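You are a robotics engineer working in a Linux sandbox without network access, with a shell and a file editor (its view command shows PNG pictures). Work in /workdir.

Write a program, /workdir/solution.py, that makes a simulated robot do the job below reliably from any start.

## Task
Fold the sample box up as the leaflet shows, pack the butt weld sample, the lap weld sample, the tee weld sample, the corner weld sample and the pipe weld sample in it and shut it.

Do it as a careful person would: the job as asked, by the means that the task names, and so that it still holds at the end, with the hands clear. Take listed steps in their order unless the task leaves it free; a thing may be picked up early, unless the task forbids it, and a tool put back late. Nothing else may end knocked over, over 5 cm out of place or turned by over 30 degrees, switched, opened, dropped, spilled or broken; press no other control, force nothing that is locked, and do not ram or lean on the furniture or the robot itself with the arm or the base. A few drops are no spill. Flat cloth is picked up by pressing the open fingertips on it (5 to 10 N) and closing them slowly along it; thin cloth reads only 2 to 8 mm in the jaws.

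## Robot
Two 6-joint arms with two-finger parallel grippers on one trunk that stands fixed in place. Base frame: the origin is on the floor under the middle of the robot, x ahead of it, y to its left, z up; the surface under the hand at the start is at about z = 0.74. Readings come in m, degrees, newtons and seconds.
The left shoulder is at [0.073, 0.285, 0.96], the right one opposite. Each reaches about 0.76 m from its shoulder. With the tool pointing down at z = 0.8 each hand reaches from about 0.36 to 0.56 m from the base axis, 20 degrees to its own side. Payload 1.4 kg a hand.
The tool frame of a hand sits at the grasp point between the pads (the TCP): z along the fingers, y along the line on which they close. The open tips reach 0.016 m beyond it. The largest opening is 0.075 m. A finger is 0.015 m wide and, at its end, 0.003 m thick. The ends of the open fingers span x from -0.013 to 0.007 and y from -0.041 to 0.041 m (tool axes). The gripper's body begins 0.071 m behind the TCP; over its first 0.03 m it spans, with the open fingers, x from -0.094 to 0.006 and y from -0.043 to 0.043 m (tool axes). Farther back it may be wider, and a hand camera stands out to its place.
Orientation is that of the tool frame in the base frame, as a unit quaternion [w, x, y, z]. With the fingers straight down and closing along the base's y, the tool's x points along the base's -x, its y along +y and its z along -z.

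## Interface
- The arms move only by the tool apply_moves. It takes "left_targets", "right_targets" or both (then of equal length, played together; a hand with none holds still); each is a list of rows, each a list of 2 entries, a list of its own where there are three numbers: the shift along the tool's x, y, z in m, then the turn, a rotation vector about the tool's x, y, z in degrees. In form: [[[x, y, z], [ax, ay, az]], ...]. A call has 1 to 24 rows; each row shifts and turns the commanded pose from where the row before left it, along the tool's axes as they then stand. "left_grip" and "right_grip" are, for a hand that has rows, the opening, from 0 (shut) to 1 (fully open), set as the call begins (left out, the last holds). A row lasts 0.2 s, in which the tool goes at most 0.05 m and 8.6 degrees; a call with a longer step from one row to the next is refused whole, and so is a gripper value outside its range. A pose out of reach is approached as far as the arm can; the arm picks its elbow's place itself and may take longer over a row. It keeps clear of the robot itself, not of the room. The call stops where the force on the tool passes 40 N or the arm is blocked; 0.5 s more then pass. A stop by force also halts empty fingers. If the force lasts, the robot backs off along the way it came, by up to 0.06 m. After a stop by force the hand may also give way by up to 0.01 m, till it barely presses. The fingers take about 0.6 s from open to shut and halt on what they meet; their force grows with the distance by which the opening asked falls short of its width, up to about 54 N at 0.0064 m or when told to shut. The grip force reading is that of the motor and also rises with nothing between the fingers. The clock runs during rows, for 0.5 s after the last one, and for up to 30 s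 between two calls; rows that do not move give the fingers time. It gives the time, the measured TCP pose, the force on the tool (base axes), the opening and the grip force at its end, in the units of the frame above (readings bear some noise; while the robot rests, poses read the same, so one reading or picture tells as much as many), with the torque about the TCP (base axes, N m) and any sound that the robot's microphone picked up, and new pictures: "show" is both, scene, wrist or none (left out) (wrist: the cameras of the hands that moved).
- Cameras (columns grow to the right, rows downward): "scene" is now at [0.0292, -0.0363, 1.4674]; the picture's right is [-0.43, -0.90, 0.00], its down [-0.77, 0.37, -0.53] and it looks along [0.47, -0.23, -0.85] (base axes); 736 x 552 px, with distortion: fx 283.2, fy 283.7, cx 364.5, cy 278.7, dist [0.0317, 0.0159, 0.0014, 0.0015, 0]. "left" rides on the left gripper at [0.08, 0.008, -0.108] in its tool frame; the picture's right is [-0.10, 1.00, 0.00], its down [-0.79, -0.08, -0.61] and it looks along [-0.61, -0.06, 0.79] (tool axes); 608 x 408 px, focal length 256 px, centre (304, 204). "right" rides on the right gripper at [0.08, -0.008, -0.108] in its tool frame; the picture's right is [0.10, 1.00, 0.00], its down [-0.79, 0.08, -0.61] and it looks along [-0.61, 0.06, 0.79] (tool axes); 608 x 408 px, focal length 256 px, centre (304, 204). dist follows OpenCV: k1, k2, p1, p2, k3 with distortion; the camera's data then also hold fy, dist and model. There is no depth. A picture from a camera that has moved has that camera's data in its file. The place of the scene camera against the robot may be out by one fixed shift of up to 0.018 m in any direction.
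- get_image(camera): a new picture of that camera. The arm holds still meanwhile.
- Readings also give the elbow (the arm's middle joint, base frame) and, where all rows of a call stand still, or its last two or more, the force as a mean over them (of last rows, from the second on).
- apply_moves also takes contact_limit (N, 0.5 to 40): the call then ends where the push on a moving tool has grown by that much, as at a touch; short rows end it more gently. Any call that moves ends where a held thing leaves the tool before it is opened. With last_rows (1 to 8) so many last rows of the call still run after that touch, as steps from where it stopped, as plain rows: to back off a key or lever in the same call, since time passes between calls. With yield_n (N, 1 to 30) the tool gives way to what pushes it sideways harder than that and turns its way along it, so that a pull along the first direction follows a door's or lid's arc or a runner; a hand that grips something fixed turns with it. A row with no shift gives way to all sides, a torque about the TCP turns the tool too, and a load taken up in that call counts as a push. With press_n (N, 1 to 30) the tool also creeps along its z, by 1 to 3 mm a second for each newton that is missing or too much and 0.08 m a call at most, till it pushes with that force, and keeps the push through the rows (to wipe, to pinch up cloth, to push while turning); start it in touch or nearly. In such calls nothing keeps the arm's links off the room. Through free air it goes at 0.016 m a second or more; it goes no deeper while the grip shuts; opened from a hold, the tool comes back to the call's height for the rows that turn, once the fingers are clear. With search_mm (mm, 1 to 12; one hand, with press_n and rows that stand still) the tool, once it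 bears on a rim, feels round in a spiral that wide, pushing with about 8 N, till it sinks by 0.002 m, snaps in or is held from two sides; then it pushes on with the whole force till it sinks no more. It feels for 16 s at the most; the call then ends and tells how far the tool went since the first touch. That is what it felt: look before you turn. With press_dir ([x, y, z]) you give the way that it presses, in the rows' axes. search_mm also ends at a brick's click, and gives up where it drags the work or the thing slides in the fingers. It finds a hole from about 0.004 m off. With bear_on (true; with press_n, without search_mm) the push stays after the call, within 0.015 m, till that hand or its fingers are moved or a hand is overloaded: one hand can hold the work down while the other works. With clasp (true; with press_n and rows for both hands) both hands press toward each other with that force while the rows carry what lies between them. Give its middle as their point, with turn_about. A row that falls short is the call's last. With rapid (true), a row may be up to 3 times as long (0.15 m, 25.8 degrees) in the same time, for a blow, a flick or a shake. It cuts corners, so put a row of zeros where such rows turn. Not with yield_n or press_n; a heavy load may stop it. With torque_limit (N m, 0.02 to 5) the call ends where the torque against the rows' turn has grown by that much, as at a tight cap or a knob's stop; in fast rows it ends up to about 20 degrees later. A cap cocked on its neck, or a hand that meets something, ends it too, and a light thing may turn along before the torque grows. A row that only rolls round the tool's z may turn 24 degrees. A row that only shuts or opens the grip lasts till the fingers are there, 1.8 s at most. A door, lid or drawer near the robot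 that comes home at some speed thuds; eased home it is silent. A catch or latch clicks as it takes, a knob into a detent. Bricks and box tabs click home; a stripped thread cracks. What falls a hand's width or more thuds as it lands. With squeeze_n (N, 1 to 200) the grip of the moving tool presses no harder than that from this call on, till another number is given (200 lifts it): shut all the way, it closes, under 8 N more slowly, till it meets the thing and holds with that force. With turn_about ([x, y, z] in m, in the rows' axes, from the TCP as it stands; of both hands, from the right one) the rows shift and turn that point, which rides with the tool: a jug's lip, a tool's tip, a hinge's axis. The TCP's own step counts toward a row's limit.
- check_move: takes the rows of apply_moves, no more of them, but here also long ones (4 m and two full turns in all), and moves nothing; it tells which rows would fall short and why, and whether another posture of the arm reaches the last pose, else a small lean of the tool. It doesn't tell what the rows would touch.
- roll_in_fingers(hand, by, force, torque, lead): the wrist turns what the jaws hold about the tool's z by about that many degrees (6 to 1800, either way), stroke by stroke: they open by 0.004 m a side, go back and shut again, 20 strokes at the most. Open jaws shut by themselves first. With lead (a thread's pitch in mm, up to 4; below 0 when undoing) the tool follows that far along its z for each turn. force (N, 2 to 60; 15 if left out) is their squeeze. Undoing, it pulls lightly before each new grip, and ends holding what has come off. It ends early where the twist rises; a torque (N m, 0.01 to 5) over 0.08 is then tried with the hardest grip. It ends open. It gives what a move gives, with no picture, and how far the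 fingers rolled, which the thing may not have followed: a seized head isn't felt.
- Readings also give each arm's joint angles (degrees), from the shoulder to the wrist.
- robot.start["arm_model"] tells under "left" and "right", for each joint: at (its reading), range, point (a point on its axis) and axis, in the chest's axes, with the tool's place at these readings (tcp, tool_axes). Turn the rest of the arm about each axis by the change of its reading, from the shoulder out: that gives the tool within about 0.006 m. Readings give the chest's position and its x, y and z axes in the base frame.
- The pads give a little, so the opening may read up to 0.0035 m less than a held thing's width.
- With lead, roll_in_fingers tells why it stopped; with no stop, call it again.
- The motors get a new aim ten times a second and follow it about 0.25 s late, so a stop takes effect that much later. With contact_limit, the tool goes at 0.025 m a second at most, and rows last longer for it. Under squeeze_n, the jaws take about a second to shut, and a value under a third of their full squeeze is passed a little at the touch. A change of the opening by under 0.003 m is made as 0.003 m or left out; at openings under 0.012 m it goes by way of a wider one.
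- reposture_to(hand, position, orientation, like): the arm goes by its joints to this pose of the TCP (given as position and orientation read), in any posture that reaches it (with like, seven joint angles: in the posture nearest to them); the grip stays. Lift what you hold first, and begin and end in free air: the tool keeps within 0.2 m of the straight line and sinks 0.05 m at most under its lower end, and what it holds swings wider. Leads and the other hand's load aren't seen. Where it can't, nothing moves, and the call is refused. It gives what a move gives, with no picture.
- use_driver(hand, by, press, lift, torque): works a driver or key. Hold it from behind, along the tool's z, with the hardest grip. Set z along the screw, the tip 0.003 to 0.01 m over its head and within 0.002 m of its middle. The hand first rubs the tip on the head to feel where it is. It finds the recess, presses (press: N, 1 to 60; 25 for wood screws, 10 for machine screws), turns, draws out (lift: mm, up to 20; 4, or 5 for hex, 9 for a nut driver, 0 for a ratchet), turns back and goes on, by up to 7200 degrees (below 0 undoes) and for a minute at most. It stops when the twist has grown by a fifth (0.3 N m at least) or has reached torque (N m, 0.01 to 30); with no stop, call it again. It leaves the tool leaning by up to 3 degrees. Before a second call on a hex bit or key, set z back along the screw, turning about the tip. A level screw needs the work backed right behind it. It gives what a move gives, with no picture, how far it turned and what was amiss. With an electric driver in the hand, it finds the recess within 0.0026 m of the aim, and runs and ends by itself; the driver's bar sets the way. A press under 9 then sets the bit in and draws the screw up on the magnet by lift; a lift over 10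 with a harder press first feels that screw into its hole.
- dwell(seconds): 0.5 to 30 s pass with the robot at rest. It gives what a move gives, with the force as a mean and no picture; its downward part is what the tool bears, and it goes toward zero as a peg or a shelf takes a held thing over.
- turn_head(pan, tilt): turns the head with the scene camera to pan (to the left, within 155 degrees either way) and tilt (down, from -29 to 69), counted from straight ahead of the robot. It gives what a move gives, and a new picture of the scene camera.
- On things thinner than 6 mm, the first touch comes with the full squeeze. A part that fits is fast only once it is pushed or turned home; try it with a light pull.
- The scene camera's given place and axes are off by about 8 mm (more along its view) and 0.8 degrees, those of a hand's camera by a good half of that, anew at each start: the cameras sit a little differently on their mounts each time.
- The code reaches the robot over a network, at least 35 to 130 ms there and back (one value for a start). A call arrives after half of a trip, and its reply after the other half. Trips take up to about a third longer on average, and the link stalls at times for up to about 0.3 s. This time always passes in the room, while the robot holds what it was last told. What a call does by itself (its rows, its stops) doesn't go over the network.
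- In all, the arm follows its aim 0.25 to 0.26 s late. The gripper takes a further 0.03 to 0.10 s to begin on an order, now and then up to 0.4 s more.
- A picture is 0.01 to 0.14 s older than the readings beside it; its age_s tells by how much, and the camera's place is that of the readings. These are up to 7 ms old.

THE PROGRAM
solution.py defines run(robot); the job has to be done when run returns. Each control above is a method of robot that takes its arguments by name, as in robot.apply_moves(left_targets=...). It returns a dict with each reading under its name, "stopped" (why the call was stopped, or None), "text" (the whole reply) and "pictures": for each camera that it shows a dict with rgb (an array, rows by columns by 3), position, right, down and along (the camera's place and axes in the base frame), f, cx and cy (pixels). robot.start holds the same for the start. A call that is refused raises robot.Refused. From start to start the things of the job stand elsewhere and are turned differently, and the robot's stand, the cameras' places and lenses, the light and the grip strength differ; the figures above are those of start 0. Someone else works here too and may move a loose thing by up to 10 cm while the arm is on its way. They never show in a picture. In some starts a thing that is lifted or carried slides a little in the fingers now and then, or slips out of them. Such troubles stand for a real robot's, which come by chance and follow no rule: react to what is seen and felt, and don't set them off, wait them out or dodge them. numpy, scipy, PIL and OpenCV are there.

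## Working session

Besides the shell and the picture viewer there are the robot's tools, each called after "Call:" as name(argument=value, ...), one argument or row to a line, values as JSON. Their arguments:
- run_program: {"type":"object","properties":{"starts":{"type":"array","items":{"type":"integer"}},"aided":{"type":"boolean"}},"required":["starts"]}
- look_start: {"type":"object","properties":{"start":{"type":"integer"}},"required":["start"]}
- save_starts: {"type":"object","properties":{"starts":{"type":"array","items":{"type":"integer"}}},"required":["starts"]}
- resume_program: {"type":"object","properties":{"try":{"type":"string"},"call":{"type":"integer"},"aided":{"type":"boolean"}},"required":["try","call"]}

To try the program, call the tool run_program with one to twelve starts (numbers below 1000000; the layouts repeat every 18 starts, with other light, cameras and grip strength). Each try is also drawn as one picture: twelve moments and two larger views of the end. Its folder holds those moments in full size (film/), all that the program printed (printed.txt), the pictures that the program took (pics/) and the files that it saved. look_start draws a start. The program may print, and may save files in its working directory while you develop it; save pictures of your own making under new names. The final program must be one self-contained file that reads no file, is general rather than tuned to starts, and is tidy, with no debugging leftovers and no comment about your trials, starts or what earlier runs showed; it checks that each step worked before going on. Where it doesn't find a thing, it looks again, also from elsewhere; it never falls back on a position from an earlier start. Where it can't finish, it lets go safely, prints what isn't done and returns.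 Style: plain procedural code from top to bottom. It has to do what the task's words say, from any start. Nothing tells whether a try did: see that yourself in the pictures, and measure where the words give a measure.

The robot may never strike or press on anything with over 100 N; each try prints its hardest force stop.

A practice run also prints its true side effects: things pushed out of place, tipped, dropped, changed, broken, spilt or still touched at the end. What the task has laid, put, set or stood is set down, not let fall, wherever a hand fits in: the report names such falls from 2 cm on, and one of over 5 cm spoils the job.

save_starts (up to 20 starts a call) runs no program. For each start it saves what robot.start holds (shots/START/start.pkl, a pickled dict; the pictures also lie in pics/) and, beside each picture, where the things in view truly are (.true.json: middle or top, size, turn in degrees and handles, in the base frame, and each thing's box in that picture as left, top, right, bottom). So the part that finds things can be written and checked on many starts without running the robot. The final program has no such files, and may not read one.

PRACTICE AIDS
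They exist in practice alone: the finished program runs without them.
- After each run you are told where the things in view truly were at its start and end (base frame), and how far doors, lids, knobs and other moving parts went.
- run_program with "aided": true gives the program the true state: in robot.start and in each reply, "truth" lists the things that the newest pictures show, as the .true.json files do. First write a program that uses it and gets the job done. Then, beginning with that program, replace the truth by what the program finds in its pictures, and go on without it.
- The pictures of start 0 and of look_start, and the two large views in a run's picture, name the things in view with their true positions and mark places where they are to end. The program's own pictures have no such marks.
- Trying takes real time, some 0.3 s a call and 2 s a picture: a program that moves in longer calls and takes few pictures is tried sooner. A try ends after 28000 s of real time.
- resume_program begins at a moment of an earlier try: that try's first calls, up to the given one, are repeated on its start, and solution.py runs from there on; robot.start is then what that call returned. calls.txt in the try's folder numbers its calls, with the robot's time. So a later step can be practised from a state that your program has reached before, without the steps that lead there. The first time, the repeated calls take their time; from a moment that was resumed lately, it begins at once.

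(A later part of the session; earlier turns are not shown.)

```bash
cd /workdir/src; cat i_fold.py
```

```text
# Where the box is to stand (x, y, yaw) so that the arms reach well.
FLAT_PLACE, NEAR_PLACE, WORK_PLACE = (0.303, 0.14, 0), (0.361, 0.145, 0), (0.335, 0.135, 0)
TIP_PLACE, ROLL_PLACE = (0.335, 0.15, 0), (0.355, 0.135, 0)
WING_PLACES = {"far wing": (0.358, 0.14, -8), "near wing": (0.372, 0.165, 4)}
FLAP_PLACE, PACK_PLACE = (0.374, 0.14, 4), (0.34, 0.125, 0)
EARS = ("far back ear", "near back ear", "far front ear", "near front ear")
BACK_WALL = span("back wall", 0, 45)
SET_TIME = 4


def angle(name):
    return S["angles"].get(name, 0)


def on_panel(name, angles, point, heading, camera, back=0, moment=0):
    """An aim that has the panel between the jaws: the tip at a point of the flat blank (mm), the fingers along heading."""
    R, t = folded(name, angles)
    Z = np.array([cd(heading), sd(heading), 0])
    tip = np.r_[np.array(point) / 1000, CARD / 2] - back * Z
    p, tool, wrench = at(R @ tip + t, R @ Z, R @ np.cross(UP, Z) * camera)
    return p, tool, wrench + np.r_[0, 0, 0, S["frame"][1] @ R @ np.cross(crease(name)[1], UP) * moment]


def has_card(hand):
    return 0.0004 < S["last"][hand + "_width"] < 0.008


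def pinch(hand, aim, squeeze):
    if not 0.0004 < shut(hand, aim, squeeze) < 0.012:
        raise RuntimeError("the fingers missed the card")


def side_lean(name, tilt):
    return 0 if name == "far side" else 0.75 * max(0, tilt - 20)


def straddle(name, inside, tilt, width, press=0, z=CARD, outer=0):
    """The inner fingertip on the base, inside (m) from the crease; the outer finger beyond the side's edge."""
    hinge, out = crease(name)
    Z, X, lean = out * sd(tilt) - UP * cd(tilt), np.array([0, 1.0, 0]), side_lean(name, tilt)
    Z, X = Z * cd(lean) - X * sd(lean), X * cd(lean) + Z * sd(lean)
    side = -np.sign(axes(Z, X)[:, 1] @ out)
    p, R, wrench = at(hinge * [1, 1, 0] - out * inside + UP * z, Z, X, [0, 0, -press], np.array([-0.002, side * (width / 2 + 0.001), 0.016]))
    return p, R, wrench + np.r_[-outer * UP, np.cross(R @ [-0.002, -side * width / 2, 0.016], -outer * UP)]


def side_grip(name, hand, bend, lean=0, back=0, moment=0):
    m, h = (1 if name == "far side" else -1), (1 if hand == "left" else -1)
    return on_panel(name, {name: bend}, (104 * m, 0), 90 + 90 * m + lean * m * h, -m * h, back, moment)


def lever_side(name):
    """Clamp the side's edge against a fingertip that bears on the base, and rock the hand to bend the side up.
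    Tells whether the side came up so far that the hand now holds it by its faces."""
    def stance_of(bend):
        return min(0.025, 0.069 - 0.0535 * cd(bend)), 0.0535 * sd(bend)

    def width(tilt):
        return inside * cd(tilt) + np.sqrt(max(0.0535 ** 2 - (rise + inside * sd(tilt)) ** 2, 0)) - 0.001

    go(left=[raised("left", 0.86), straddle(name, 0.015, -2, 0.075, z=0.085)], grips={"left": 1}, show="wrist", rest=3)
    look("left", span(name, max(0, angle(name) - 10), 70))
    (inside, rise), top, first = stance_of(angle(name)), 43, 17 if name == "far side" else 9
    go(left=[straddle(name, inside, -2, 0.075, z=0.07), straddle(name, inside, -2, 0.075, z=0.01)], step=0.02)
    go(left=straddle(name, inside, -2, 0.075, z=-0.003), step=0.004)
    go(left=straddle(name, inside, -2, 0.075, first, z=0, outer=2.5), step=0.02)
    play({"left": between(S["aim"]["left"], straddle(name, inside, -2, width(0), first, outer=1.5), 3)}, grips={"left": 0}, squeeze_n=11, rest=3)
    play({"left": [straddle(name, inside, tilt, width(tilt), min(17, first + tilt)) for tilt in np.r_[1, 5.5:top + 1:7.5]]}, rest=0)
    if angle(name) > 15 and S["last"]["left_width"] < 0.035:
        pinch("left", side_grip(name, "left", 125, side_lean(name, 35)), 40)
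        return True
    shift = np.clip(NEAR_PLACE[0] - S["frame"][0][0], 0, 0.015) if name == "near side" else 0
    p, R, wrench = straddle(name, inside, top, 0.075, 3)
    go(left=(p + [shift, 0, 0], R, wrench), grips={"left": 1}, rest=1)
    go(left=[(p + [shift, 0, 0.03] + S["frame"][1] @ crease(name)[1] * 0.01, R), straddle(name, 0.015, 0, 0.075, z=0.12)], show="wrist")
    look("left", span(name, 0, 80))
    return False


def pinch_side(name, hand, lean):
    go(**{hand: [raised(hand), side_grip(name, hand, 88, lean, 0.08)]}, grips={hand: 0.8}, show="wrist", rest=3)
    see_box(hand, span(name, angle(name) - 15, angle(name) + 15))
    p, R, _ = side_grip(name, hand, 88, lean)
    go(**{hand: (p + S["frame"][1] @ crease(name)[1] * 0.025 * cd(angle(name)), R)}, step=0.02)
    pinch(hand, (p, R), 40)


def overfold_side(name, hand, lean, start):
    """Bend the held side far past upright and give the crease time to set."""
    go(**{hand: [side_grip(name, hand, a, lean, moment=max(a - 90, 0) / 130) for a in np.linspace(start, 146 - lean / 16, 5)[1:]]})
    ask("dwell", seconds=SET_TIME)
    go(**{hand: [side_grip(name, hand, a, lean) for a in np.linspace(145, 88, 4)[1:]]})


def leave_side(name, hand, place, lean=0):
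    """Carry the box by the held side to this place, let go and look."""
    S["frame"] = frame_of(place)
    go(**{hand: side_grip(name, hand, 86, lean)}, step=0.015)
    go(**{hand: side_grip(name, hand, 86, lean)}, grips={hand: 0.45}, rest=2)
    go(**{hand: side_grip(name, hand, 86, lean, 0.085)}, show="wrist")
    S["angles"][name] = 80
    look(hand, span(name, 35, 100))


def fold_far_side():
    name = "far side"
    if angle(name) > 45:
        bring_to(WORK_PLACE, 0.04, 10)
        pinch_side(name, "left", 0)
        overfold_side(name, "left", 0, 90)
    else:
        bring_to(FLAT_PLACE, 0.022 if angle(name) > 5 else 0.014, 9 if angle(name) > 5 else 5)
        if not lever_side(name):
            return
        S["frame"][0][0] = max(S["frame"][0][0], FLAT_PLACE[0])
        overfold_side(name, "left", 0, 120)
    leave_side(name, "left", NEAR_PLACE)


def fold_near_side():
    name = "near side"
    if angle(name) <= 45:
        bring_to(NEAR_PLACE, 0.015, 7)
        if lever_side(name):
            leave_side(name, "left", WORK_PLACE)
        return
    bring_to((0.337, 0.125, 0))
    park("left")
    pinch_side(name, "right", 33)
    overfold_side(name, "right", 33, 90)
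    leave_side(name, "right", WORK_PLACE, 33)


def ear_grip(name, bend, back=0, side=87):
    m, n = (1 if "far" in name else -1), (1 if "front" in name else -1)
    return on_panel(name, {PANELS[name][0]: side, name: bend}, (121 * m, 114 * n), 90 + 90 * m, -n, back, max(bend - 90, 0) / 300)


def on_blank(height, press=0):
    return at([0, -0.25, 0.005 + height], [0, sd(30), -cd(30)], [0, -1, 0], -press * UP)


def fold_ear(name):
    """Bend an ear in, while the right hand holds the blank down by its lid."""
    if S["aim"]["right"][0][2] > TABLE + 0.04:
        bring_to(WORK_PLACE)
        go(right=[raised("right"), on_blank(0.12), on_blank(0.012)], grips={"right": 1}, rest=1)
        go(right=on_blank(-0.002), step=0.004, rest=1)
        go(right=on_blank(0, 14))
        overlook("left")
    first = max(angle(name), 15)
    p, R = ear_grip(name, angle(name), 0, angle(PANELS[name][0]))[0], ear_grip(name, first)[1]
    go(left=(p + 0.055 * UP, R), grips={"left": 0.7}, rest=0)
    go(left=(p, R), step=0.02)
    pinch("left", ear_grip(name, first), 30)
    go(left=[ear_grip(name, a) for a in np.linspace(first, 145, 12)[1:]], turn=8.3)
    ask("dwell", seconds=SET_TIME)
    go(left=[ear_grip(name, a) for a in np.linspace(145, 88, 5)[1:]], turn=8.3, rest=1)
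    go(left=ear_grip(name, 88), grips={"left": 0.3}, rest=3)
    go(left=ear_grip(name, 88, 0.06), show="wrist")
    S["angles"][name] = 84
    look("left", span(name, -10, 100))


def tipped(pose, name, bend, press=0):
    """The aim carried along as the box is tipped about the crease of this wall."""
    origin, B = S["frame"]
    hinge, out = crease(name)
    turn, pivot = rot(B @ np.cross(UP, out), bend), origin + B @ hinge
    return pivot + turn @ (pose[0] - pivot), turn @ pose[1], np.r_[-press * UP, 0, 0, 0]


def tip_box(grip, wall, top):
    """Tip the held box onto this wall, so that the table bends its crease. The push comes late, or the card would turn in the jaws."""
    go(left=[tipped(grip, wall, a, 4.5 * (a / top) ** 3) for a in np.linspace(0, top, 9)[1:]])
    ask("dwell", seconds=SET_TIME)
    go(left=[tipped(grip, wall, a) for a in np.linspace(top, 0, 9)[1:]])


def raise_front_wall():
    def grip(bend, back=0):
        return on_panel("far side", {"far side": bend}, (110, 30), 158, -1, back)

    bring_to(WORK_PLACE)
    go(left=[raised("left", 0.85), grip(angle("far side"), 0.07)], grips={"left": 0.5}, rest=0)
    go(left=grip(angle("far side")), step=0.02)
    pinch("left", grip(88), 60)
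    S["frame"] = frame_of(TIP_PLACE)
    go(left=grip(88), step=0.015, rest=0)
    tip_box(grip(88), "front wall", 76)
    S["frame"] = frame_of(ROLL_PLACE)
    go(left=grip(88), step=0.015)
    least = 22 if has_card("left") else 0
    go(left=grip(88), grips={"left": 0.4}, rest=3)
    go(left=grip(88, 0.07), rest=0)
    overlook("left", span("front wall", least, 70))


def astride(tip, tilt, width, force=(0, 0, 0)):
    """The left hand with its jaws along v: the leading fingertip at (v, z) in mm, the fingers pointing back by tilt."""
    return at(np.r_[0, tip] / 1000, [0, -sd(tilt), -cd(tilt)], [-1, 0, 0], force, np.array([-0.002, -width / 2, 0.016]))


def on_inner_wall(front, fold, reach, tilt, push):
    """The leading fingertip on the inner wall's outer face, reach (mm) from the base along the card."""
    top = min(0.6 * fold, 90)
    R, t = folded("inner wall", {"front wall": front, "wall top": top, "inner wall": fold - top})
    tip = R @ [0, 0.074 + reach / 1000, -0.001] + t
    return astride(1000 * tip[1:], tilt, 0.05, push * R[:, 2] if np.isscalar(push) else push)


def near_grip(bend, back=0, press=0):
    p, R, _ = on_panel("near side", {"near side": bend}, (-110, -8), 30, -1, back)
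    return p, R, np.r_[-press * UP, 0, 0, 0]


# The inner wall's way over the ears: its bend, the finger's place on it (mm), the hand's tilt and its push (N).
ROLL = ((25, 96, 35, (0, -2, -1)), (50, 95, 20, (0, -2, -2.5)), (75, 93, 5, (0, -1, -4)), (100, 91, 0, (0, 0, -4)),
        (120, 91, 0, (0, 1, -4)), (140, 91, 0, (0, 2, -4)), (160, 93, 0, (0, 3, -3)))
FRONT_STATES = [{"front wall": front, "wall top": 0.55 * fold, "inner wall": 0.45 * fold} for front in range(10, 76, 4) for fold in (0, 35, 70, 105)]
ROLLED, LOCKED = {"front wall": 89, "wall top": 70, "inner wall": 108}, {"front wall": 89, "wall top": 80, "inner wall": 100}
FRONT_STATES += [ROLLED, LOCKED, {**ROLLED, "inner wall": 90}]


def roll_inner_wall():
    """Push the straight wall up with the leading finger and roll it over the ears."""
    first = angle("front wall") - 7
    go(left=[astride((190, 55), 45, 0.05), on_inner_wall(first, 0, 96, 45, 0)], rest=0)
    go(left=[on_inner_wall(a, 0, 96, 45, 1) for a in np.linspace(first + 8, 86, 6)], step=0.015)
    for fold, reach, tilt, push in ROLL:
        go(left=on_inner_wall(88, fold, reach, tilt, push), step=0.006, turn=4)
    go(left=astride((50, 11), -8, 0.05, (0, 3, 0)), step=0.005, turn=3)


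def nip_inner_wall():
    """Where the wall is already hooked, push it up with the trailing finger and bring the leading one down on the hook."""
    def behind(bend, reach, tilt, width, force=(0, 0, 0)):
        return astride((76 + reach * cd(bend) - width * cd(tilt), reach * sd(bend) + width * sd(tilt)), tilt, width / 1000, force)

    first = angle("front wall") - 15
    go(left=[behind(first, 100, 50, 75), behind(first, 42, 50, 75)], grips={"left": 1}, step=0.02, rest=0)
    go(left=[behind(a, 42, 50, 75, (0, -1, 0)) for a in np.linspace(first + 15, 90, 5)], step=0.012)
    go(left=behind(90, 42, 50, 22, (0, -1.5, 0)), grips={"left": 0.3}, step=0.009)
    go(left=behind(90, 38, 25, 22, (0, -1.5, -5)), step=0.004, turn=4)
    ask("dwell", seconds=SET_TIME)
    go(left=[behind(90, 32, 0, 22, (0, 0, -5)), behind(90, 13, -8, 22, (0, 1, -3))], step=0.004, turn=4)


def roll_front_wall():
    """Hold the near side; push the front wall up, roll the inner wall over the ears and press its tabs home."""
    bring_to(ROLL_PLACE, 0.035, 12)
    p, R = near_grip(angle("near side"))[0], near_grip(88)[1]
    go(right=[raised("right"), (p - 0.07 * R[:, 2], R)], left=[raised("left"), astride((190, 120), 45, 0.05)], grips={"right": 0.5, "left": 0.67}, rest=0)
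    go(right=(p, R), step=0.02)
    pinch("right", near_grip(91, 0, 1), 60)
    go(right=near_grip(91, 0, 6))
    if inner_bend() < 50:
        roll_inner_wall()
    else:
        nip_inner_wall()
    go(left=astride((62, 11), -8, 0.016), grips={"left": 0}, squeeze_n=60, step=0.01, rest=7)
    go(left=astride((66, 13), 0, 0.009), step=0.005, turn=3)
    go(left=astride((66, 13), 0, 0.009), grips={"left": 0.14}, rest=3)
    press_tabs()
    go(right=near_grip(91, 0, 1), rest=0)
    go(right=near_grip(90), grips={"right": 0.4}, rest=2)
    go(right=near_grip(90, 0.08), rest=0)
    park("right")
    look_at_front()


def press_tabs():
    """Grip the double wall lightly and slide down it till both tabs click into their slots; then lift the hand off."""
    for squeeze, top in PRESSES():
        go(left=astride((70, top), 0, 0), step=0.005, rest=1)
        go(left=astride((70, top), 0, 0), grips={"left": 0}, squeeze_n=squeeze, rest=6)
        doubled = 0.0055 < S["last"]["left_width"] < 0.014
        for height in (top - 6, 12):
            if doubled and S["clicks"] < 2:
                go(left=astride((70, height), 0, 0, -21 * UP), step=0.003)
        go(left=true_pose("left"))
        go(left=S["aim"]["left"], grips={"left": 0.16}, rest=3)
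        if S["clicks"] >= 2 or not doubled:
            break
    go(left=S["aim"]["left"], grips={"left": 0.4})
    go(left=astride((70, 100), 0, 0), step=0.02, rest=0)


def look_at_front():
    go(left=astride((70, 105), 0, 0), grips={"left": 0.5}, show="wrist")
    if S["clicks"] >= 2:
        S["angles"].update(LOCKED)
        look("left")
    else:
        look("left", FRONT_STATES)


def seat_tabs():
    go(left=[raised("left"), astride((55, 100), 0, 0.03)], grips={"left": 0.4}, rest=0)
    go(left=astride((55, 28), 0, 0.03), step=0.02)
    press_tabs()
    look_at_front()


def inner_bend():
    return angle("wall top") + angle("inner wall")


def lock_front_wall():
    if inner_bend() > 145:
        seat_tabs()
    elif angle("front wall") < 26:
        raise_front_wall()
    else:
        S["clicks"] = 0
        roll_front_wall()


def holder(bend=89, back=0, press=0):
    p, R, _ = on_panel("near side", {"near side": bend}, (-112, 15), -32, 1, back)
    return p, R, np.r_[-press * UP, 0, 0, 0]


def take_hold():
    """Grip the near side with the left hand, unless it does so already."""
    if not has_card("left"):
        bring_to((0.355, 0.135, 0), 0.055, 18)
        go(left=[raised("left"), holder(back=0.07)], grips={"left": 0.5}, rest=0)
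        go(left=holder(), step=0.02)
        pinch("left", holder(), 60)


def carry(place, press=6):
    take_hold()
    S["frame"] = frame_of(place)
    go(left=holder(), step=0.015, rest=1)
    go(left=holder(press=press))


def look_at_lid(*choices):
    overlook("right", BACK_WALL, *choices)


def raise_back_wall():
    park("right")
    carry((0.335, 0.145, 0), 0)
    tip_box(holder(), "back wall", 68)
    go(left=holder(), grips={"left": 0.2}, rest=3)
    pinch("left", holder(), 60)
    carry(WING_PLACES["far wing"])
    S["angles"]["back wall"] = 25
    look_at_lid()


def present_lid(place):
    """Hold the box at this place, with room for a finger under its lid."""
    for _ in range(3):
        if angle("back wall") < 14:
            raise_back_wall()
        if off_place(place, 0.008, 4) or not has_card("left"):
            carry(place)
            look_at_lid()
        if angle("back wall") >= 14:
            return
    raise RuntimeError("the lid lies too low")


def wing_grip(name, bend, back=0):
    m = 1 if name == "far wing" else -1
    return on_panel(name, {**S["angles"], name: bend}, (114 * m, -222), 92 + 8 * m, m, back, bend / 900)


def fold_wing(name):
    present_lid(WING_PLACES[name])
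    first = max(angle(name), 10 if name == "far wing" else 50)
    p, R = wing_grip(name, angle(name))[0], wing_grip(name, first)[1]
    behind = p - 0.05 * S["frame"][1] @ folded("lid", S["angles"])[0][:, 1]
    go(right=[(behind + 0.05 * UP, wing_grip(name, first + 20)[1]), (behind, R)], grips={"right": 0.8}, rest=1)
    go(right=(p, R), step=0.02)
    go(right=(p, R), grips={"right": 0.3}, rest=1)
    pinch("right", wing_grip(name, first), 40)
    go(right=[wing_grip(name, a) for a in np.linspace(first, 152, 12)[1:]], turn=8.3)
    ask("dwell", seconds=SET_TIME)
    go(right=[wing_grip(name, a) for a in np.linspace(152, 90, 5)[1:]], turn=8.3, rest=1)
    least = 60 if has_card("right") else 0
    go(right=wing_grip(name, 90), grips={"right": 0.3}, rest=3)
    go(right=wing_grip(name, 90, 0.06), rest=0)
    S["angles"][name] = 86
    look_at_lid(span(name, least, 100))


def flap_grip(bend, back=0):
    return on_panel("flap", {**S["angles"], "lid": angle("lid") - bend / 8, "flap": bend}, (0, -282), 62, 1, back, bend / 900)


def fold_flap():
    present_lid(FLAP_PLACE)
    first, top = angle("flap"), 108 + angle("flap") / 4
    p, R, _ = flap_grip(first, 0.07)
    go(right=[(p + 0.05 * UP, R), (p, R)], grips={"right": 0.7}, rest=0)
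    go(right=flap_grip(first), step=0.02)
    pinch("right", flap_grip(first), 40)
    go(right=[flap_grip(a) for a in np.linspace(first, top, 10)[1:]], turn=8.3)
    ask("dwell", seconds=SET_TIME)
    go(right=[flap_grip(a) for a in np.linspace(top, 0.6 * top, 4)[1:]], turn=8.3, rest=1)
    go(right=flap_grip(0.6 * top), grips={"right": 0.4}, rest=2)
    go(right=flap_grip(0.6 * top, 0.07), rest=0)
    S["angles"]["flap"] = 60
    look_at_lid(span("flap", -10, 90))


def release_box():
    carry(PACK_PLACE)
    go(left=holder(), rest=1)
    go(left=holder(), grips={"left": 0.35}, rest=2)
    go(left=holder(back=0.08), rest=0)
    park("left")
    look_at_lid()


def set_box_ready():
    see_to("set the box ready", release_box, lambda: not has_card("left") and not off_place(PACK_PLACE, 0.02, 9), "right", BACK_WALL)


def fold_box():
    for name, act in zip(SIDES, (fold_far_side, fold_near_side)):
        see_to(f"fold the {name}", act, lambda: angle(name) >= 76, "left", span(name, 0, 100), tries=16)
    for name in EARS:
        see_to(f"fold the {name}", lambda: fold_ear(name), lambda: angle(name) >= 74, "left", span(name, -10, 100))
    go(right=raised("right", 0.8), rest=0)
    park("right")
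    see_to("raise the front wall", raise_front_wall, lambda: angle("front wall") >= 28, "left", span("front wall", 0, 70))
    S["clicks"] = 0
    see_to("lock the front wall", lock_front_wall, lambda: S["clicks"] >= 2, "left", FRONT_STATES, tries=6)
    S["angles"].update(LOCKED | dict.fromkeys(SIDES + EARS[2:], 89))
    see_to("raise the back wall", raise_back_wall, lambda: angle("back wall") >= 17, "right", BACK_WALL)
    for name in WING_PLACES:
        see_to(f"fold the {name}", lambda: fold_wing(name), lambda: angle(name) >= 74, "right", BACK_WALL, span(name, 0, 100))
    see_to("fold the flap", fold_flap, lambda: angle("flap") >= 48, "right", BACK_WALL, span("flap", -10, 90))
    set_box_ready()
```

```bash
cd /workdir/src; cat f_samples.py g_pick.py
```

```text
def block(along, across, up):
    """Corners (m) of a block's foot and of its top."""
    ring = [(along[0], across[0]), (along[1], across[0]), (along[1], across[1]), (along[0], across[1])]
    return np.array([[(x, y, z) for x, y in ring] for z in up]) / 1000


def drum(radius, up):
    return np.array([[(radius * cd(a), radius * sd(a), z) for a in range(0, 360, 20)] for z in up]) / 1000


# Each sample as upright parts from the bottom up (x along its length), and the turn after which it looks the same.
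SAMPLES = {
    "butt": ([block((-25, 25), (-14, 14), (0, 14)), block((-2.5, 2.5), (-11, 11), (15, 15))], 180),
    "lap": ([block((-24, 24), (-18, 18), (0, 7)), block((-6, 24), (-18, 18), (7, 15))], 360),
    "tee": ([block((-25, 25), (-18, 18), (0, 4)), block((-25, 25), (-2, 2), (4, 24))], 180),
    "corner": ([block((-25, 25), (-14, 14), (0, 4)), block((-25, 25), (10, 14), (4, 24))], 360),
    "pipe": ([drum(17, (0, 24)), drum(13, (24, 24))], 1)}
PLATE = 0.01


def steel_in(cam, span):
    """From 1 where the picture is dark and grey like a sample to -1 elsewhere; span is a sample's length in pixels."""
    red = cv2.GaussianBlur(cam["rgb"][..., 0].astype(np.float32), (0, 0), 0.7)
    shade = red / (cv2.morphologyEx(red, cv2.MORPH_CLOSE, np.ones((int(1.4 * span) | 1,) * 2)) + 1)
    grey = np.maximum((0.27 - cam["tint"]) / 0.08, (0.38 - shade) / 0.1)
    steel = np.clip(np.minimum((0.77 - shade) / 0.1, grey), -1, 1)
    disc = cv2.getStructuringElement(cv2.MORPH_ELLIPSE, (max(3, int(span / 8) | 1),) * 2)
    return cv2.morphologyEx(cv2.morphologyEx(steel, cv2.MORPH_CLOSE, disc), cv2.MORPH_OPEN, disc)


def ground_in(cam):
    """Where the picture shows wood or card, and where the light plate."""
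    warm = (cam["tint"] > 0.33) & (cam["tint"] < 0.8)
    light = (cam["tint"] < 0.2) & (cam["rgb"][..., 0] > 0.65 * np.median(cam["rgb"][..., 0][warm]))
    return warm.astype(np.uint8), light.astype(np.uint8)


def fit_sample(cam, near, reach):
    """The sample whose outline and edges best suit the picture within reach (m) of a place: its kind, foot, yaw and the fit's quality."""
    foot = np.array([near[0], near[1], TABLE + PLATE / 2])
    scale = cam["f"] / ((foot - cam["position"]) @ cam["along"])
    half, slack = int(0.05 * scale), int(reach * scale) + 1
    middle = project(cam, foot + 0.01 * UP)[0].round()
    steel, light, tint = (cv2.getRectSubPix(image, (2 * (half + slack) + 1,) * 2, tuple(middle)) for image in (steel_in(cam, 0.05 * scale), cam["log"], cam["tint"]))
    edges = np.tanh(np.linalg.norm(np.gradient(cv2.GaussianBlur(light, (0, 0), 0.8)) + np.gradient(0.5 * tint), axis=0) / 0.06)
    window = np.dstack([steel, cv2.GaussianBlur(edges, (0, 0), 0.8)]).astype(np.float32)
    rim = cv2.getStructuringElement(cv2.MORPH_ELLIPSE, (2 * max(2, round(0.005 * scale)) + 1,) * 2)

    def trial(kind, yaw):
        faces = np.zeros((2 * half + 1,) * 2, np.uint8)
        for k, part in enumerate(SAMPLES[kind][0]):
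            pixels = np.int32(16 * (project(cam, foot + part @ rot(UP, yaw).T) - middle + half))
            cv2.fillConvexPoly(faces, cv2.convexHull(pixels), 2 * k + 1, shift=4)
            cv2.fillConvexPoly(faces, pixels[len(pixels) // 2:], 2 * k + 2, shift=4)
        body, lines = faces > 0, faces > cv2.erode(faces, np.ones((3, 3)))
        ring = (cv2.dilate(faces, rim) > 0) & ~body
        plain = (body | ring) & ~lines
        template = np.dstack([0.35 * (body / body.sum() - ring / ring.sum()), lines / lines.sum() - plain / plain.sum()])
        _, quality, _, corner = cv2.minMaxLoc(cv2.matchTemplate(window, template.astype(np.float32), cv2.TM_CCORR))
        return quality, kind, yaw, corner

    quality, kind, yaw, corner = max(trial(kind, yaw) for kind in SAMPLES for yaw in range(0, SAMPLES[kind][1], 6))
    pixel = project(cam, foot + 0.01 * UP)[0] + corner - slack
    around = on_plane(cam, pixel, foot[2] + 0.01) + [[0.03 * cd(a), 0.03 * sd(a), -0.008] for a in range(0, 360, 10)]
    around = project(cam, around[around[:, 1] >= min(S["table_edge"] + 0.012, around[:, 1].max())])
    wood, plate = (map_coordinates(mask, around.T[::-1], order=0).sum() for mask in ground_in(cam))
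    rise = PLATE * np.clip(2 * plate / max(wood + plate, 1) - 0.3, 0, 1)
    return dict(kind=kind, foot=on_plane(cam, pixel, TABLE + rise + 0.01)[0] - 0.01 * UP, yaw=yaw, quality=quality)


def spot_samples(cam):
    """All samples that stand out in this picture of the hand's camera."""
    steel = from_above(cam, steel_in(cam, 0.05 * cam["f"] / (cam["position"][2] - TABLE)) + 1, TABLE + 0.015)
    blobs = cv2.GaussianBlur(steel, (0, 0), 3) - cv2.GaussianBlur(steel, (0, 0), 10)
    peaks = np.argwhere((blobs > 0.55) & (blobs == cv2.dilate(blobs, np.ones((15, 15)))))
    found = []
    for x, y in CORNER + CELL * peaks:
        column, row = project(cam, [x, y, TABLE + 0.015])[0]
        in_clear = 12 < column < 596 and 10 < row < (165 if 90 < column < 520 else 300)
        if in_clear and 0.17 < x < 0.9 and y > S["table_edge"]:
            found.append(fit_sample(cam, (x, y), 0.02))
    return [sample for sample in found if sample["quality"] > 0.42 and sample["foot"][1] > S["table_edge"]]


def map_ground(cam):
    """Add this picture to the maps of wood and plate, and note how far the table reaches to the right."""
    wood, plate = ground_in(cam)
    S["wood"] |= from_above(cam, wood) > 0
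    S["plate"] |= from_above(cam, plate, TABLE + PLATE) > 0
    band = S["wood"][round((0.2 - CORNER[0]) / CELL):round((0.7 - CORNER[0]) / CELL)]
    S["table_edge"] = CORNER[1] + CELL * np.argmax(band.sum(0) > 25)


def leaning(tip, heading, tilt, back=0):
    """An aim with the jaws closing level, the fingers leaning toward heading and their lowest corner at tip."""
    ahead = np.array([cd(heading), sd(heading), 0])
    R = axes(ahead * sd(tilt) - UP * cd(tilt), -ahead)
    return np.asarray(tip) - R @ (TIP + [0.005, 0, back]), R


def sweep_for_samples(heading):
    """Look over the table with the right hand's camera, going outward along heading. Gives the samples, the clearest first."""
    cams = []
    for reach, height, tilt in ((0.22, 0.98, 0), (0.32, 0.96, 7), (0.44, 0.94, 16), (0.54, 0.93, 28)):
        tip = [0.06 + max(reach * cd(heading), 0.2), -0.3 + reach * sd(heading), height]
        r = go(right=leaning(tip, heading, tilt), grips={"right": 1}, show="wrist", rest=3)
        prepare(r["pictures"]["right"])
        cams.append(hand_camera("right", r))
        map_ground(cams[-1])
    found = []
    for sample in sorted((sample for cam in cams for sample in spot_samples(cam)), key=lambda sample: -sample["quality"]):
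        if all(apart(sample["foot"], other["foot"]) > 0.035 for other in found):
            found.append(sample)
    return found


def apart(a, b):
    return np.hypot(a[0] - b[0], a[1] - b[1])


def hand_balls(pose, opening):
    """Centres and radii of balls that stand for the right hand and its wrist; the first fifty are the fingers."""
    slices = ((0.014, -0.009, 0.003), (0.002, -0.023, 0.006), (-0.014, -0.039, 0.01), (-0.034, -0.058, 0.016), (-0.056, -0.082, 0.026))
    balls = [(x, side * (opening + thick) / 2, z, thick / 2) for z, front, thick in slices for x in np.linspace(front, 0.005 - thick / 2, 5) for side in (-1, 1)]
    balls += [(x, y, -0.087, 0.016) for x in np.linspace(-0.08, -0.008, 4) for y in np.linspace(-0.033, 0.033, 4)]
    balls = np.array(balls + [(0.08, -0.008, -0.108, 0.022), (0.04, -0.005, -0.108, 0.01), (-0.044, 0, -0.125, 0.04), (-0.044, 0, -0.165, 0.04)])
    centres, q = pose[0] + balls[:, :3] @ pose[1].T, joints_for("right", *pose)
    pitch = q[1:4].sum() - 90
    motor = centres[-1] + 0.055 * np.array([sd(pitch) * cd(q[0]), sd(pitch) * sd(q[0]), cd(pitch)])
    return np.vstack([centres, motor]), np.r_[balls[:, 3], 0.042]


def box_points(frame, angles):
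    """Points all over the box's panels."""
    points = []
    for name in PANELS:
        corners = outline(name, angles)
        rim = np.concatenate([np.linspace(a, b, int(np.linalg.norm(b - a) / 0.012) + 2) for a, b in zip(corners, np.roll(corners, 1, 0))])
        points += [rim, rim[::2] * 0.66 + corners.mean(0) * 0.34, rim[::4] * 0.3 + corners.mean(0) * 0.7]
    return frame[0] + np.concatenate(points) @ frame[1].T


def obstacles(near, spare):
    """Balls that stand for the raised parts of the box near a place and for all loose samples but one."""
    points = box_points(S["frame"], S["angles"])
    balls = [(*p, 0.003) for p in points if p[2] > TABLE + 0.012 and apart(p, near) < 0.25]
    balls += [(*(other["foot"] + [s * cd(other["yaw"]), s * sd(other["yaw"]), 0.008]), 0.021)
              for other in S["samples"] if other is not spare for s in (-0.011, 0.011)]
    return np.array(balls + [(0, 0, 0, 0)])


def wall_gap(pose, opening):
    """How far the right hand stays from the wall along the table's right edge."""
    centres, radii = hand_balls(pose, opening)
    return (centres[:, 1] - radii).min() - S["table_edge"] + 0.012


def clearance(pose, opening, balls):
    """How far the right hand stays from these balls, the table, the robot's platform and, on its way in too, the wall."""
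    centres, radii = hand_balls(pose, opening)
    x, _, z = centres.T
    return min((cdist(centres, balls[:, :3]) - radii[:, None] - balls[:, 3]).min(), (z - radii)[50:].min() - TABLE,
               (np.maximum(x - 0.16, z - 0.865) - radii).min(), wall_gap(pose, opening) - max(0, 0.03 * pose[1][1, 2]))


def bearing(point):
    return np.degrees(np.arctan2(point[1] + 0.3, point[0] - 0.06))


def tip_on(foot, heading, tilt):
    """Where the fingers' lowest corner goes so that the pads lie about the middle of a sample."""
    return foot - (0.011 - 0.00024 * tilt) * np.array([cd(heading), sd(heading), 0])


def plan_grip(sample, liked=None, spare=None):
    """The best way to take a sample: heading, tilt, opening, and what speaks against it."""
    balls, plans = obstacles(sample["foot"], spare or sample), []
    for heading in sample["yaw"] + np.arange(0, 360, 10):
        askew = 0 if sample["kind"] == "pipe" else abs((heading - sample["yaw"] + 90) % 180 - 90)
        for tilt in (4, 12, 20, 28, 35, 41, 45):
            pose = leaning(tip_on(sample["foot"], heading, tilt), heading, tilt)
            room = margin("right", *pose)
            if room > 1 and margin("right", pose[0] - 0.07 * pose[1][:, 2], pose[1]) > 1:
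                opening = 0.073 if askew >= 15 else 0.058 if wall_gap(pose, 0.058) > 0.008 else 0.05
                cost = abs(tilt - 20) / 50 + min(askew / 20, 1 + (90 - askew) / 20) + max(0, 10 - room) / 15
                cost += 200 * max(0, 0.01 - clearance(pose, opening, balls)) + abs((heading - bearing(sample["foot"]) + 180) % 360 - 180) / 400
                cost += sum(0.4 + 0.8 * (cd(heading - tried) > cd(25)) for foot, tried in S["misses"] if apart(foot, sample["foot"]) < 0.025)
                plans.append((heading, tilt, opening, cost + (0 if liked is None else 0.3 * (1 - cd(heading - liked)))))
    return min(plans, key=lambda plan: plan[-1], default=(bearing(sample["foot"]), 45, 0.073, np.inf))


def travel(goal, height=None):
    """Aims that take the right hand up to height, else to above the lid's flap, then across and over to goal."""
    (p, R, _), (q, Q) = S["aim"]["right"], goal[:2]
    height = height or TABLE + max(0.15, outline("flap", S["angles"])[:, 2].max() + 0.047)
    p, q = np.r_[p[:2], max(p[2], height)], np.r_[q[:2], max(q[2], height)]
    halfway = chain("right", (joints_for("right", p, R) + joints_for("right", q, Q)) / 2)[1]
    return [(p, R), ((p + q) / 2, halfway), (q, Q), goal]


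def look_at(sample, heading, tilt):
    """Hover over a sample and measure it anew."""
    tip = tip_on(sample["foot"], heading, tilt)
    for extra in range(0, 60, 5):
        pose = leaning(tip + 0.02 * UP, heading, min(tilt + extra, 50), 0.07 + max(0, tilt + extra - 50) / 300)
        if margin("right", *pose) > 3:
            break
    pose[0][1] += max(0, 0.012 - wall_gap(pose, 0.075))
    near = apart(pose[0], S["aim"]["right"][0]) < 0.12 and sample["foot"][1] < S["frame"][0][1] - 0.38
    r = go(right=pose if near else travel(pose), grips={"right": 1}, show="wrist", rest=3)
    prepare(r["pictures"]["right"])
    seen = fit_sample(hand_camera("right", r), sample["foot"], 0.028)
    if seen["quality"] < 0.4:
        S["misses"].append((sample["foot"], heading))
        raise RuntimeError("it is not where it was seen")
    sample.update(seen)
    stretch = np.clip(apart(seen["foot"], (0.06, -0.3)) - 0.59, 0, 0.09)
    sample["foot"] = seen["foot"] + (0.002 + 0.11 * stretch) * rot(UP, heading)[:, 0]  # a stretched arm sees things too near


def draw_near(sample):
    """Press the shut fingertips on a sample that lies too far off for a grip, with the hand on its side, and slide it nearer."""
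    def reaching(back, height, press=0):
        return sample["foot"] + (0.02 - back) * ahead + height * UP - R @ TIP, R, np.r_[-press * UP, np.cross(R @ TIP, -press * UP)]

    ahead = rot(UP, bearing(sample["foot"]) - 4)[:, 0]
    R = axes(ahead * sd(56) - UP * cd(56), np.cross(UP, ahead))
    go(right=[reaching(0.08, 0.11), reaching(0, 0.045)], grips={"right": 0}, squeeze_n=30, rest=1)
    go(right=reaching(0, 0.003), step=0.004)
    height = min(tip_of("right")[2] - sample["foot"][2], 0.018)
    go(right=reaching(0, height, 7))
    go(right=reaching(0.08, height, 7), step=0.006)
    go(right=[reaching(0.08, height), reaching(0.09, 0.11)], step=0.015, rest=0)
    sample["foot"] = sample["foot"] - 0.055 * ahead


def pick(sample):
    """Take a sample and lift it a little."""
    heading, tilt, *_ = plan_grip(sample)
    for _ in range(5):
        before, liked = sample["foot"], heading
        look_at(sample, heading, tilt)
        heading, tilt, opening, cost = plan_grip(sample, liked)
        if cost == np.inf:
            draw_near(sample)
        elif apart(before, sample["foot"]) < 0.006 and cd(heading - liked) > cd(25):
            break
    if cost == np.inf:
        raise RuntimeError("it lies out of reach")
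    misses = sum(apart(foot, sample["foot"]) < 0.025 for foot, _ in S["misses"])
    tip = tip_on(sample["foot"], heading, tilt) + (0, 0.009, 0, -0.009)[misses % 4] * rot(UP, heading)[:, 0]
    S["misses"].append((sample["foot"], heading))
    go(right=leaning(tip + 0.012 * UP, heading, tilt, 0.03), grips={"right": opening / 0.075}, step=0.025, rest=1)
    go(right=[leaning(tip + 0.01 * UP, heading, tilt), leaning(tip - 0.002 * UP, heading, tilt)], step=0.005)
    if tip_of("right")[2] > tip[2] + 0.013:
        raise RuntimeError("the fingers landed on something")
    width = shut("right", leaning(tip - 0.001 * UP, heading, tilt), 45)
    S["hold"] = dict(foot=sample["foot"], heading=heading, tilt=tilt, width=width)
    go(right=leaning(tip + 0.025 * UP, heading, tilt), step=0.01)
    check_hold()
    S["misses"].pop()


def holding():
    return S["hold"] is not None and S["last"]["right_width"] > 0.0015


def check_hold():
    if not holding():
        raise RuntimeError("the fingers are empty")


def set_down(foot, heading, tilt, height=None):
    """Carry what the right hand holds to foot, at this height or else above the lid's flap, set it down and let go."""
    tip = tip_on(np.asarray(foot), heading, tilt)
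    go(right=travel(leaning(np.r_[tip[:2], height or 0.83], heading, tilt), height), step=0.03, rest=0)
    go(right=leaning(tip + 0.012 * UP, heading, tilt), step=0.015, rest=1)
    check_hold()
    go(right=leaning(tip - 0.002 * UP, heading, tilt), step=0.005)
    S["hold"] = None
    go(right=leaning(tip, heading, tilt), grips={"right": min(1, (S["last"]["right_width"] + 0.011) / 0.075)}, rest=3)
    go(right=[leaning(tip + 0.03 * UP, heading, tilt), leaning(tip + 0.085 * UP, heading, tilt)], step=0.02, rest=0)


def distance_to(mask):
    return CELL * cv2.distanceTransform((~mask).astype(np.uint8), cv2.DIST_L2, 5)


def room_from_blank(places):
    """For each cell of the table, how far it is from the flat blank at any of these places."""
    swept = np.zeros(CELLS, np.uint8)
    for origin, B in map(frame_of, places):
        for name in PANELS:
            cv2.fillPoly(swept, [np.int32(((origin + outline(name, {}) @ B.T)[:, :2] - CORNER)[:, ::-1] / CELL)], 1)
    return distance_to(swept > 0)


def cell_of(point):
    return tuple(np.round((np.asarray(point)[:2] - CORNER) / CELL).clip(0, np.subtract(CELLS, 1)).astype(int))


def free_spot(sample, room):
    """A level place near the right arm that is clear of the blank, the wall and the other samples."""
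    x, y = CORNER[:, None, None] + CELL * np.indices(CELLS)
    wood, plate = (distance_to(cv2.morphologyEx(S[key].astype(np.uint8), cv2.MORPH_CLOSE, np.ones((5, 5))) == 0) for key in ("wood", "plate"))
    crowd = np.min([np.hypot(x - other["foot"][0], y - other["foot"][1]) for other in S["samples"] if other is not sample] + [np.ones(CELLS)], axis=0)
    lacks = (0.034 - np.maximum(wood, plate), 0.056 - room, 0.072 - crowd, S["table_edge"] + 0.055 - y, 0.27 - x, np.hypot(x - 0.06, y + 0.3) - 0.52)
    cost = 30 * np.maximum(lacks, 0).sum(0) + 0.3 * np.hypot(x - sample["foot"][0], y - sample["foot"][1]) - np.minimum(crowd, 0.1)
    cell = np.unravel_index(cost.argmin(), CELLS)
    return np.array([x[cell], y[cell], TABLE + PLATE * (plate[cell] > wood[cell])])


def set_aside(sample, room):
    """Put the held sample down on a free spot, lying so that it is easy to take again."""
    foot, hold = free_spot(sample, room), S["hold"]
    heading, tilt, *_ = plan_grip(dict(sample, foot=foot, kind="pipe"), spare=sample)
    set_down(foot, heading, max(tilt, min(hold["tilt"], 35) - 8), 0.79)
    sample.update(foot=foot, yaw=sample["yaw"] + heading - hold["heading"])
```

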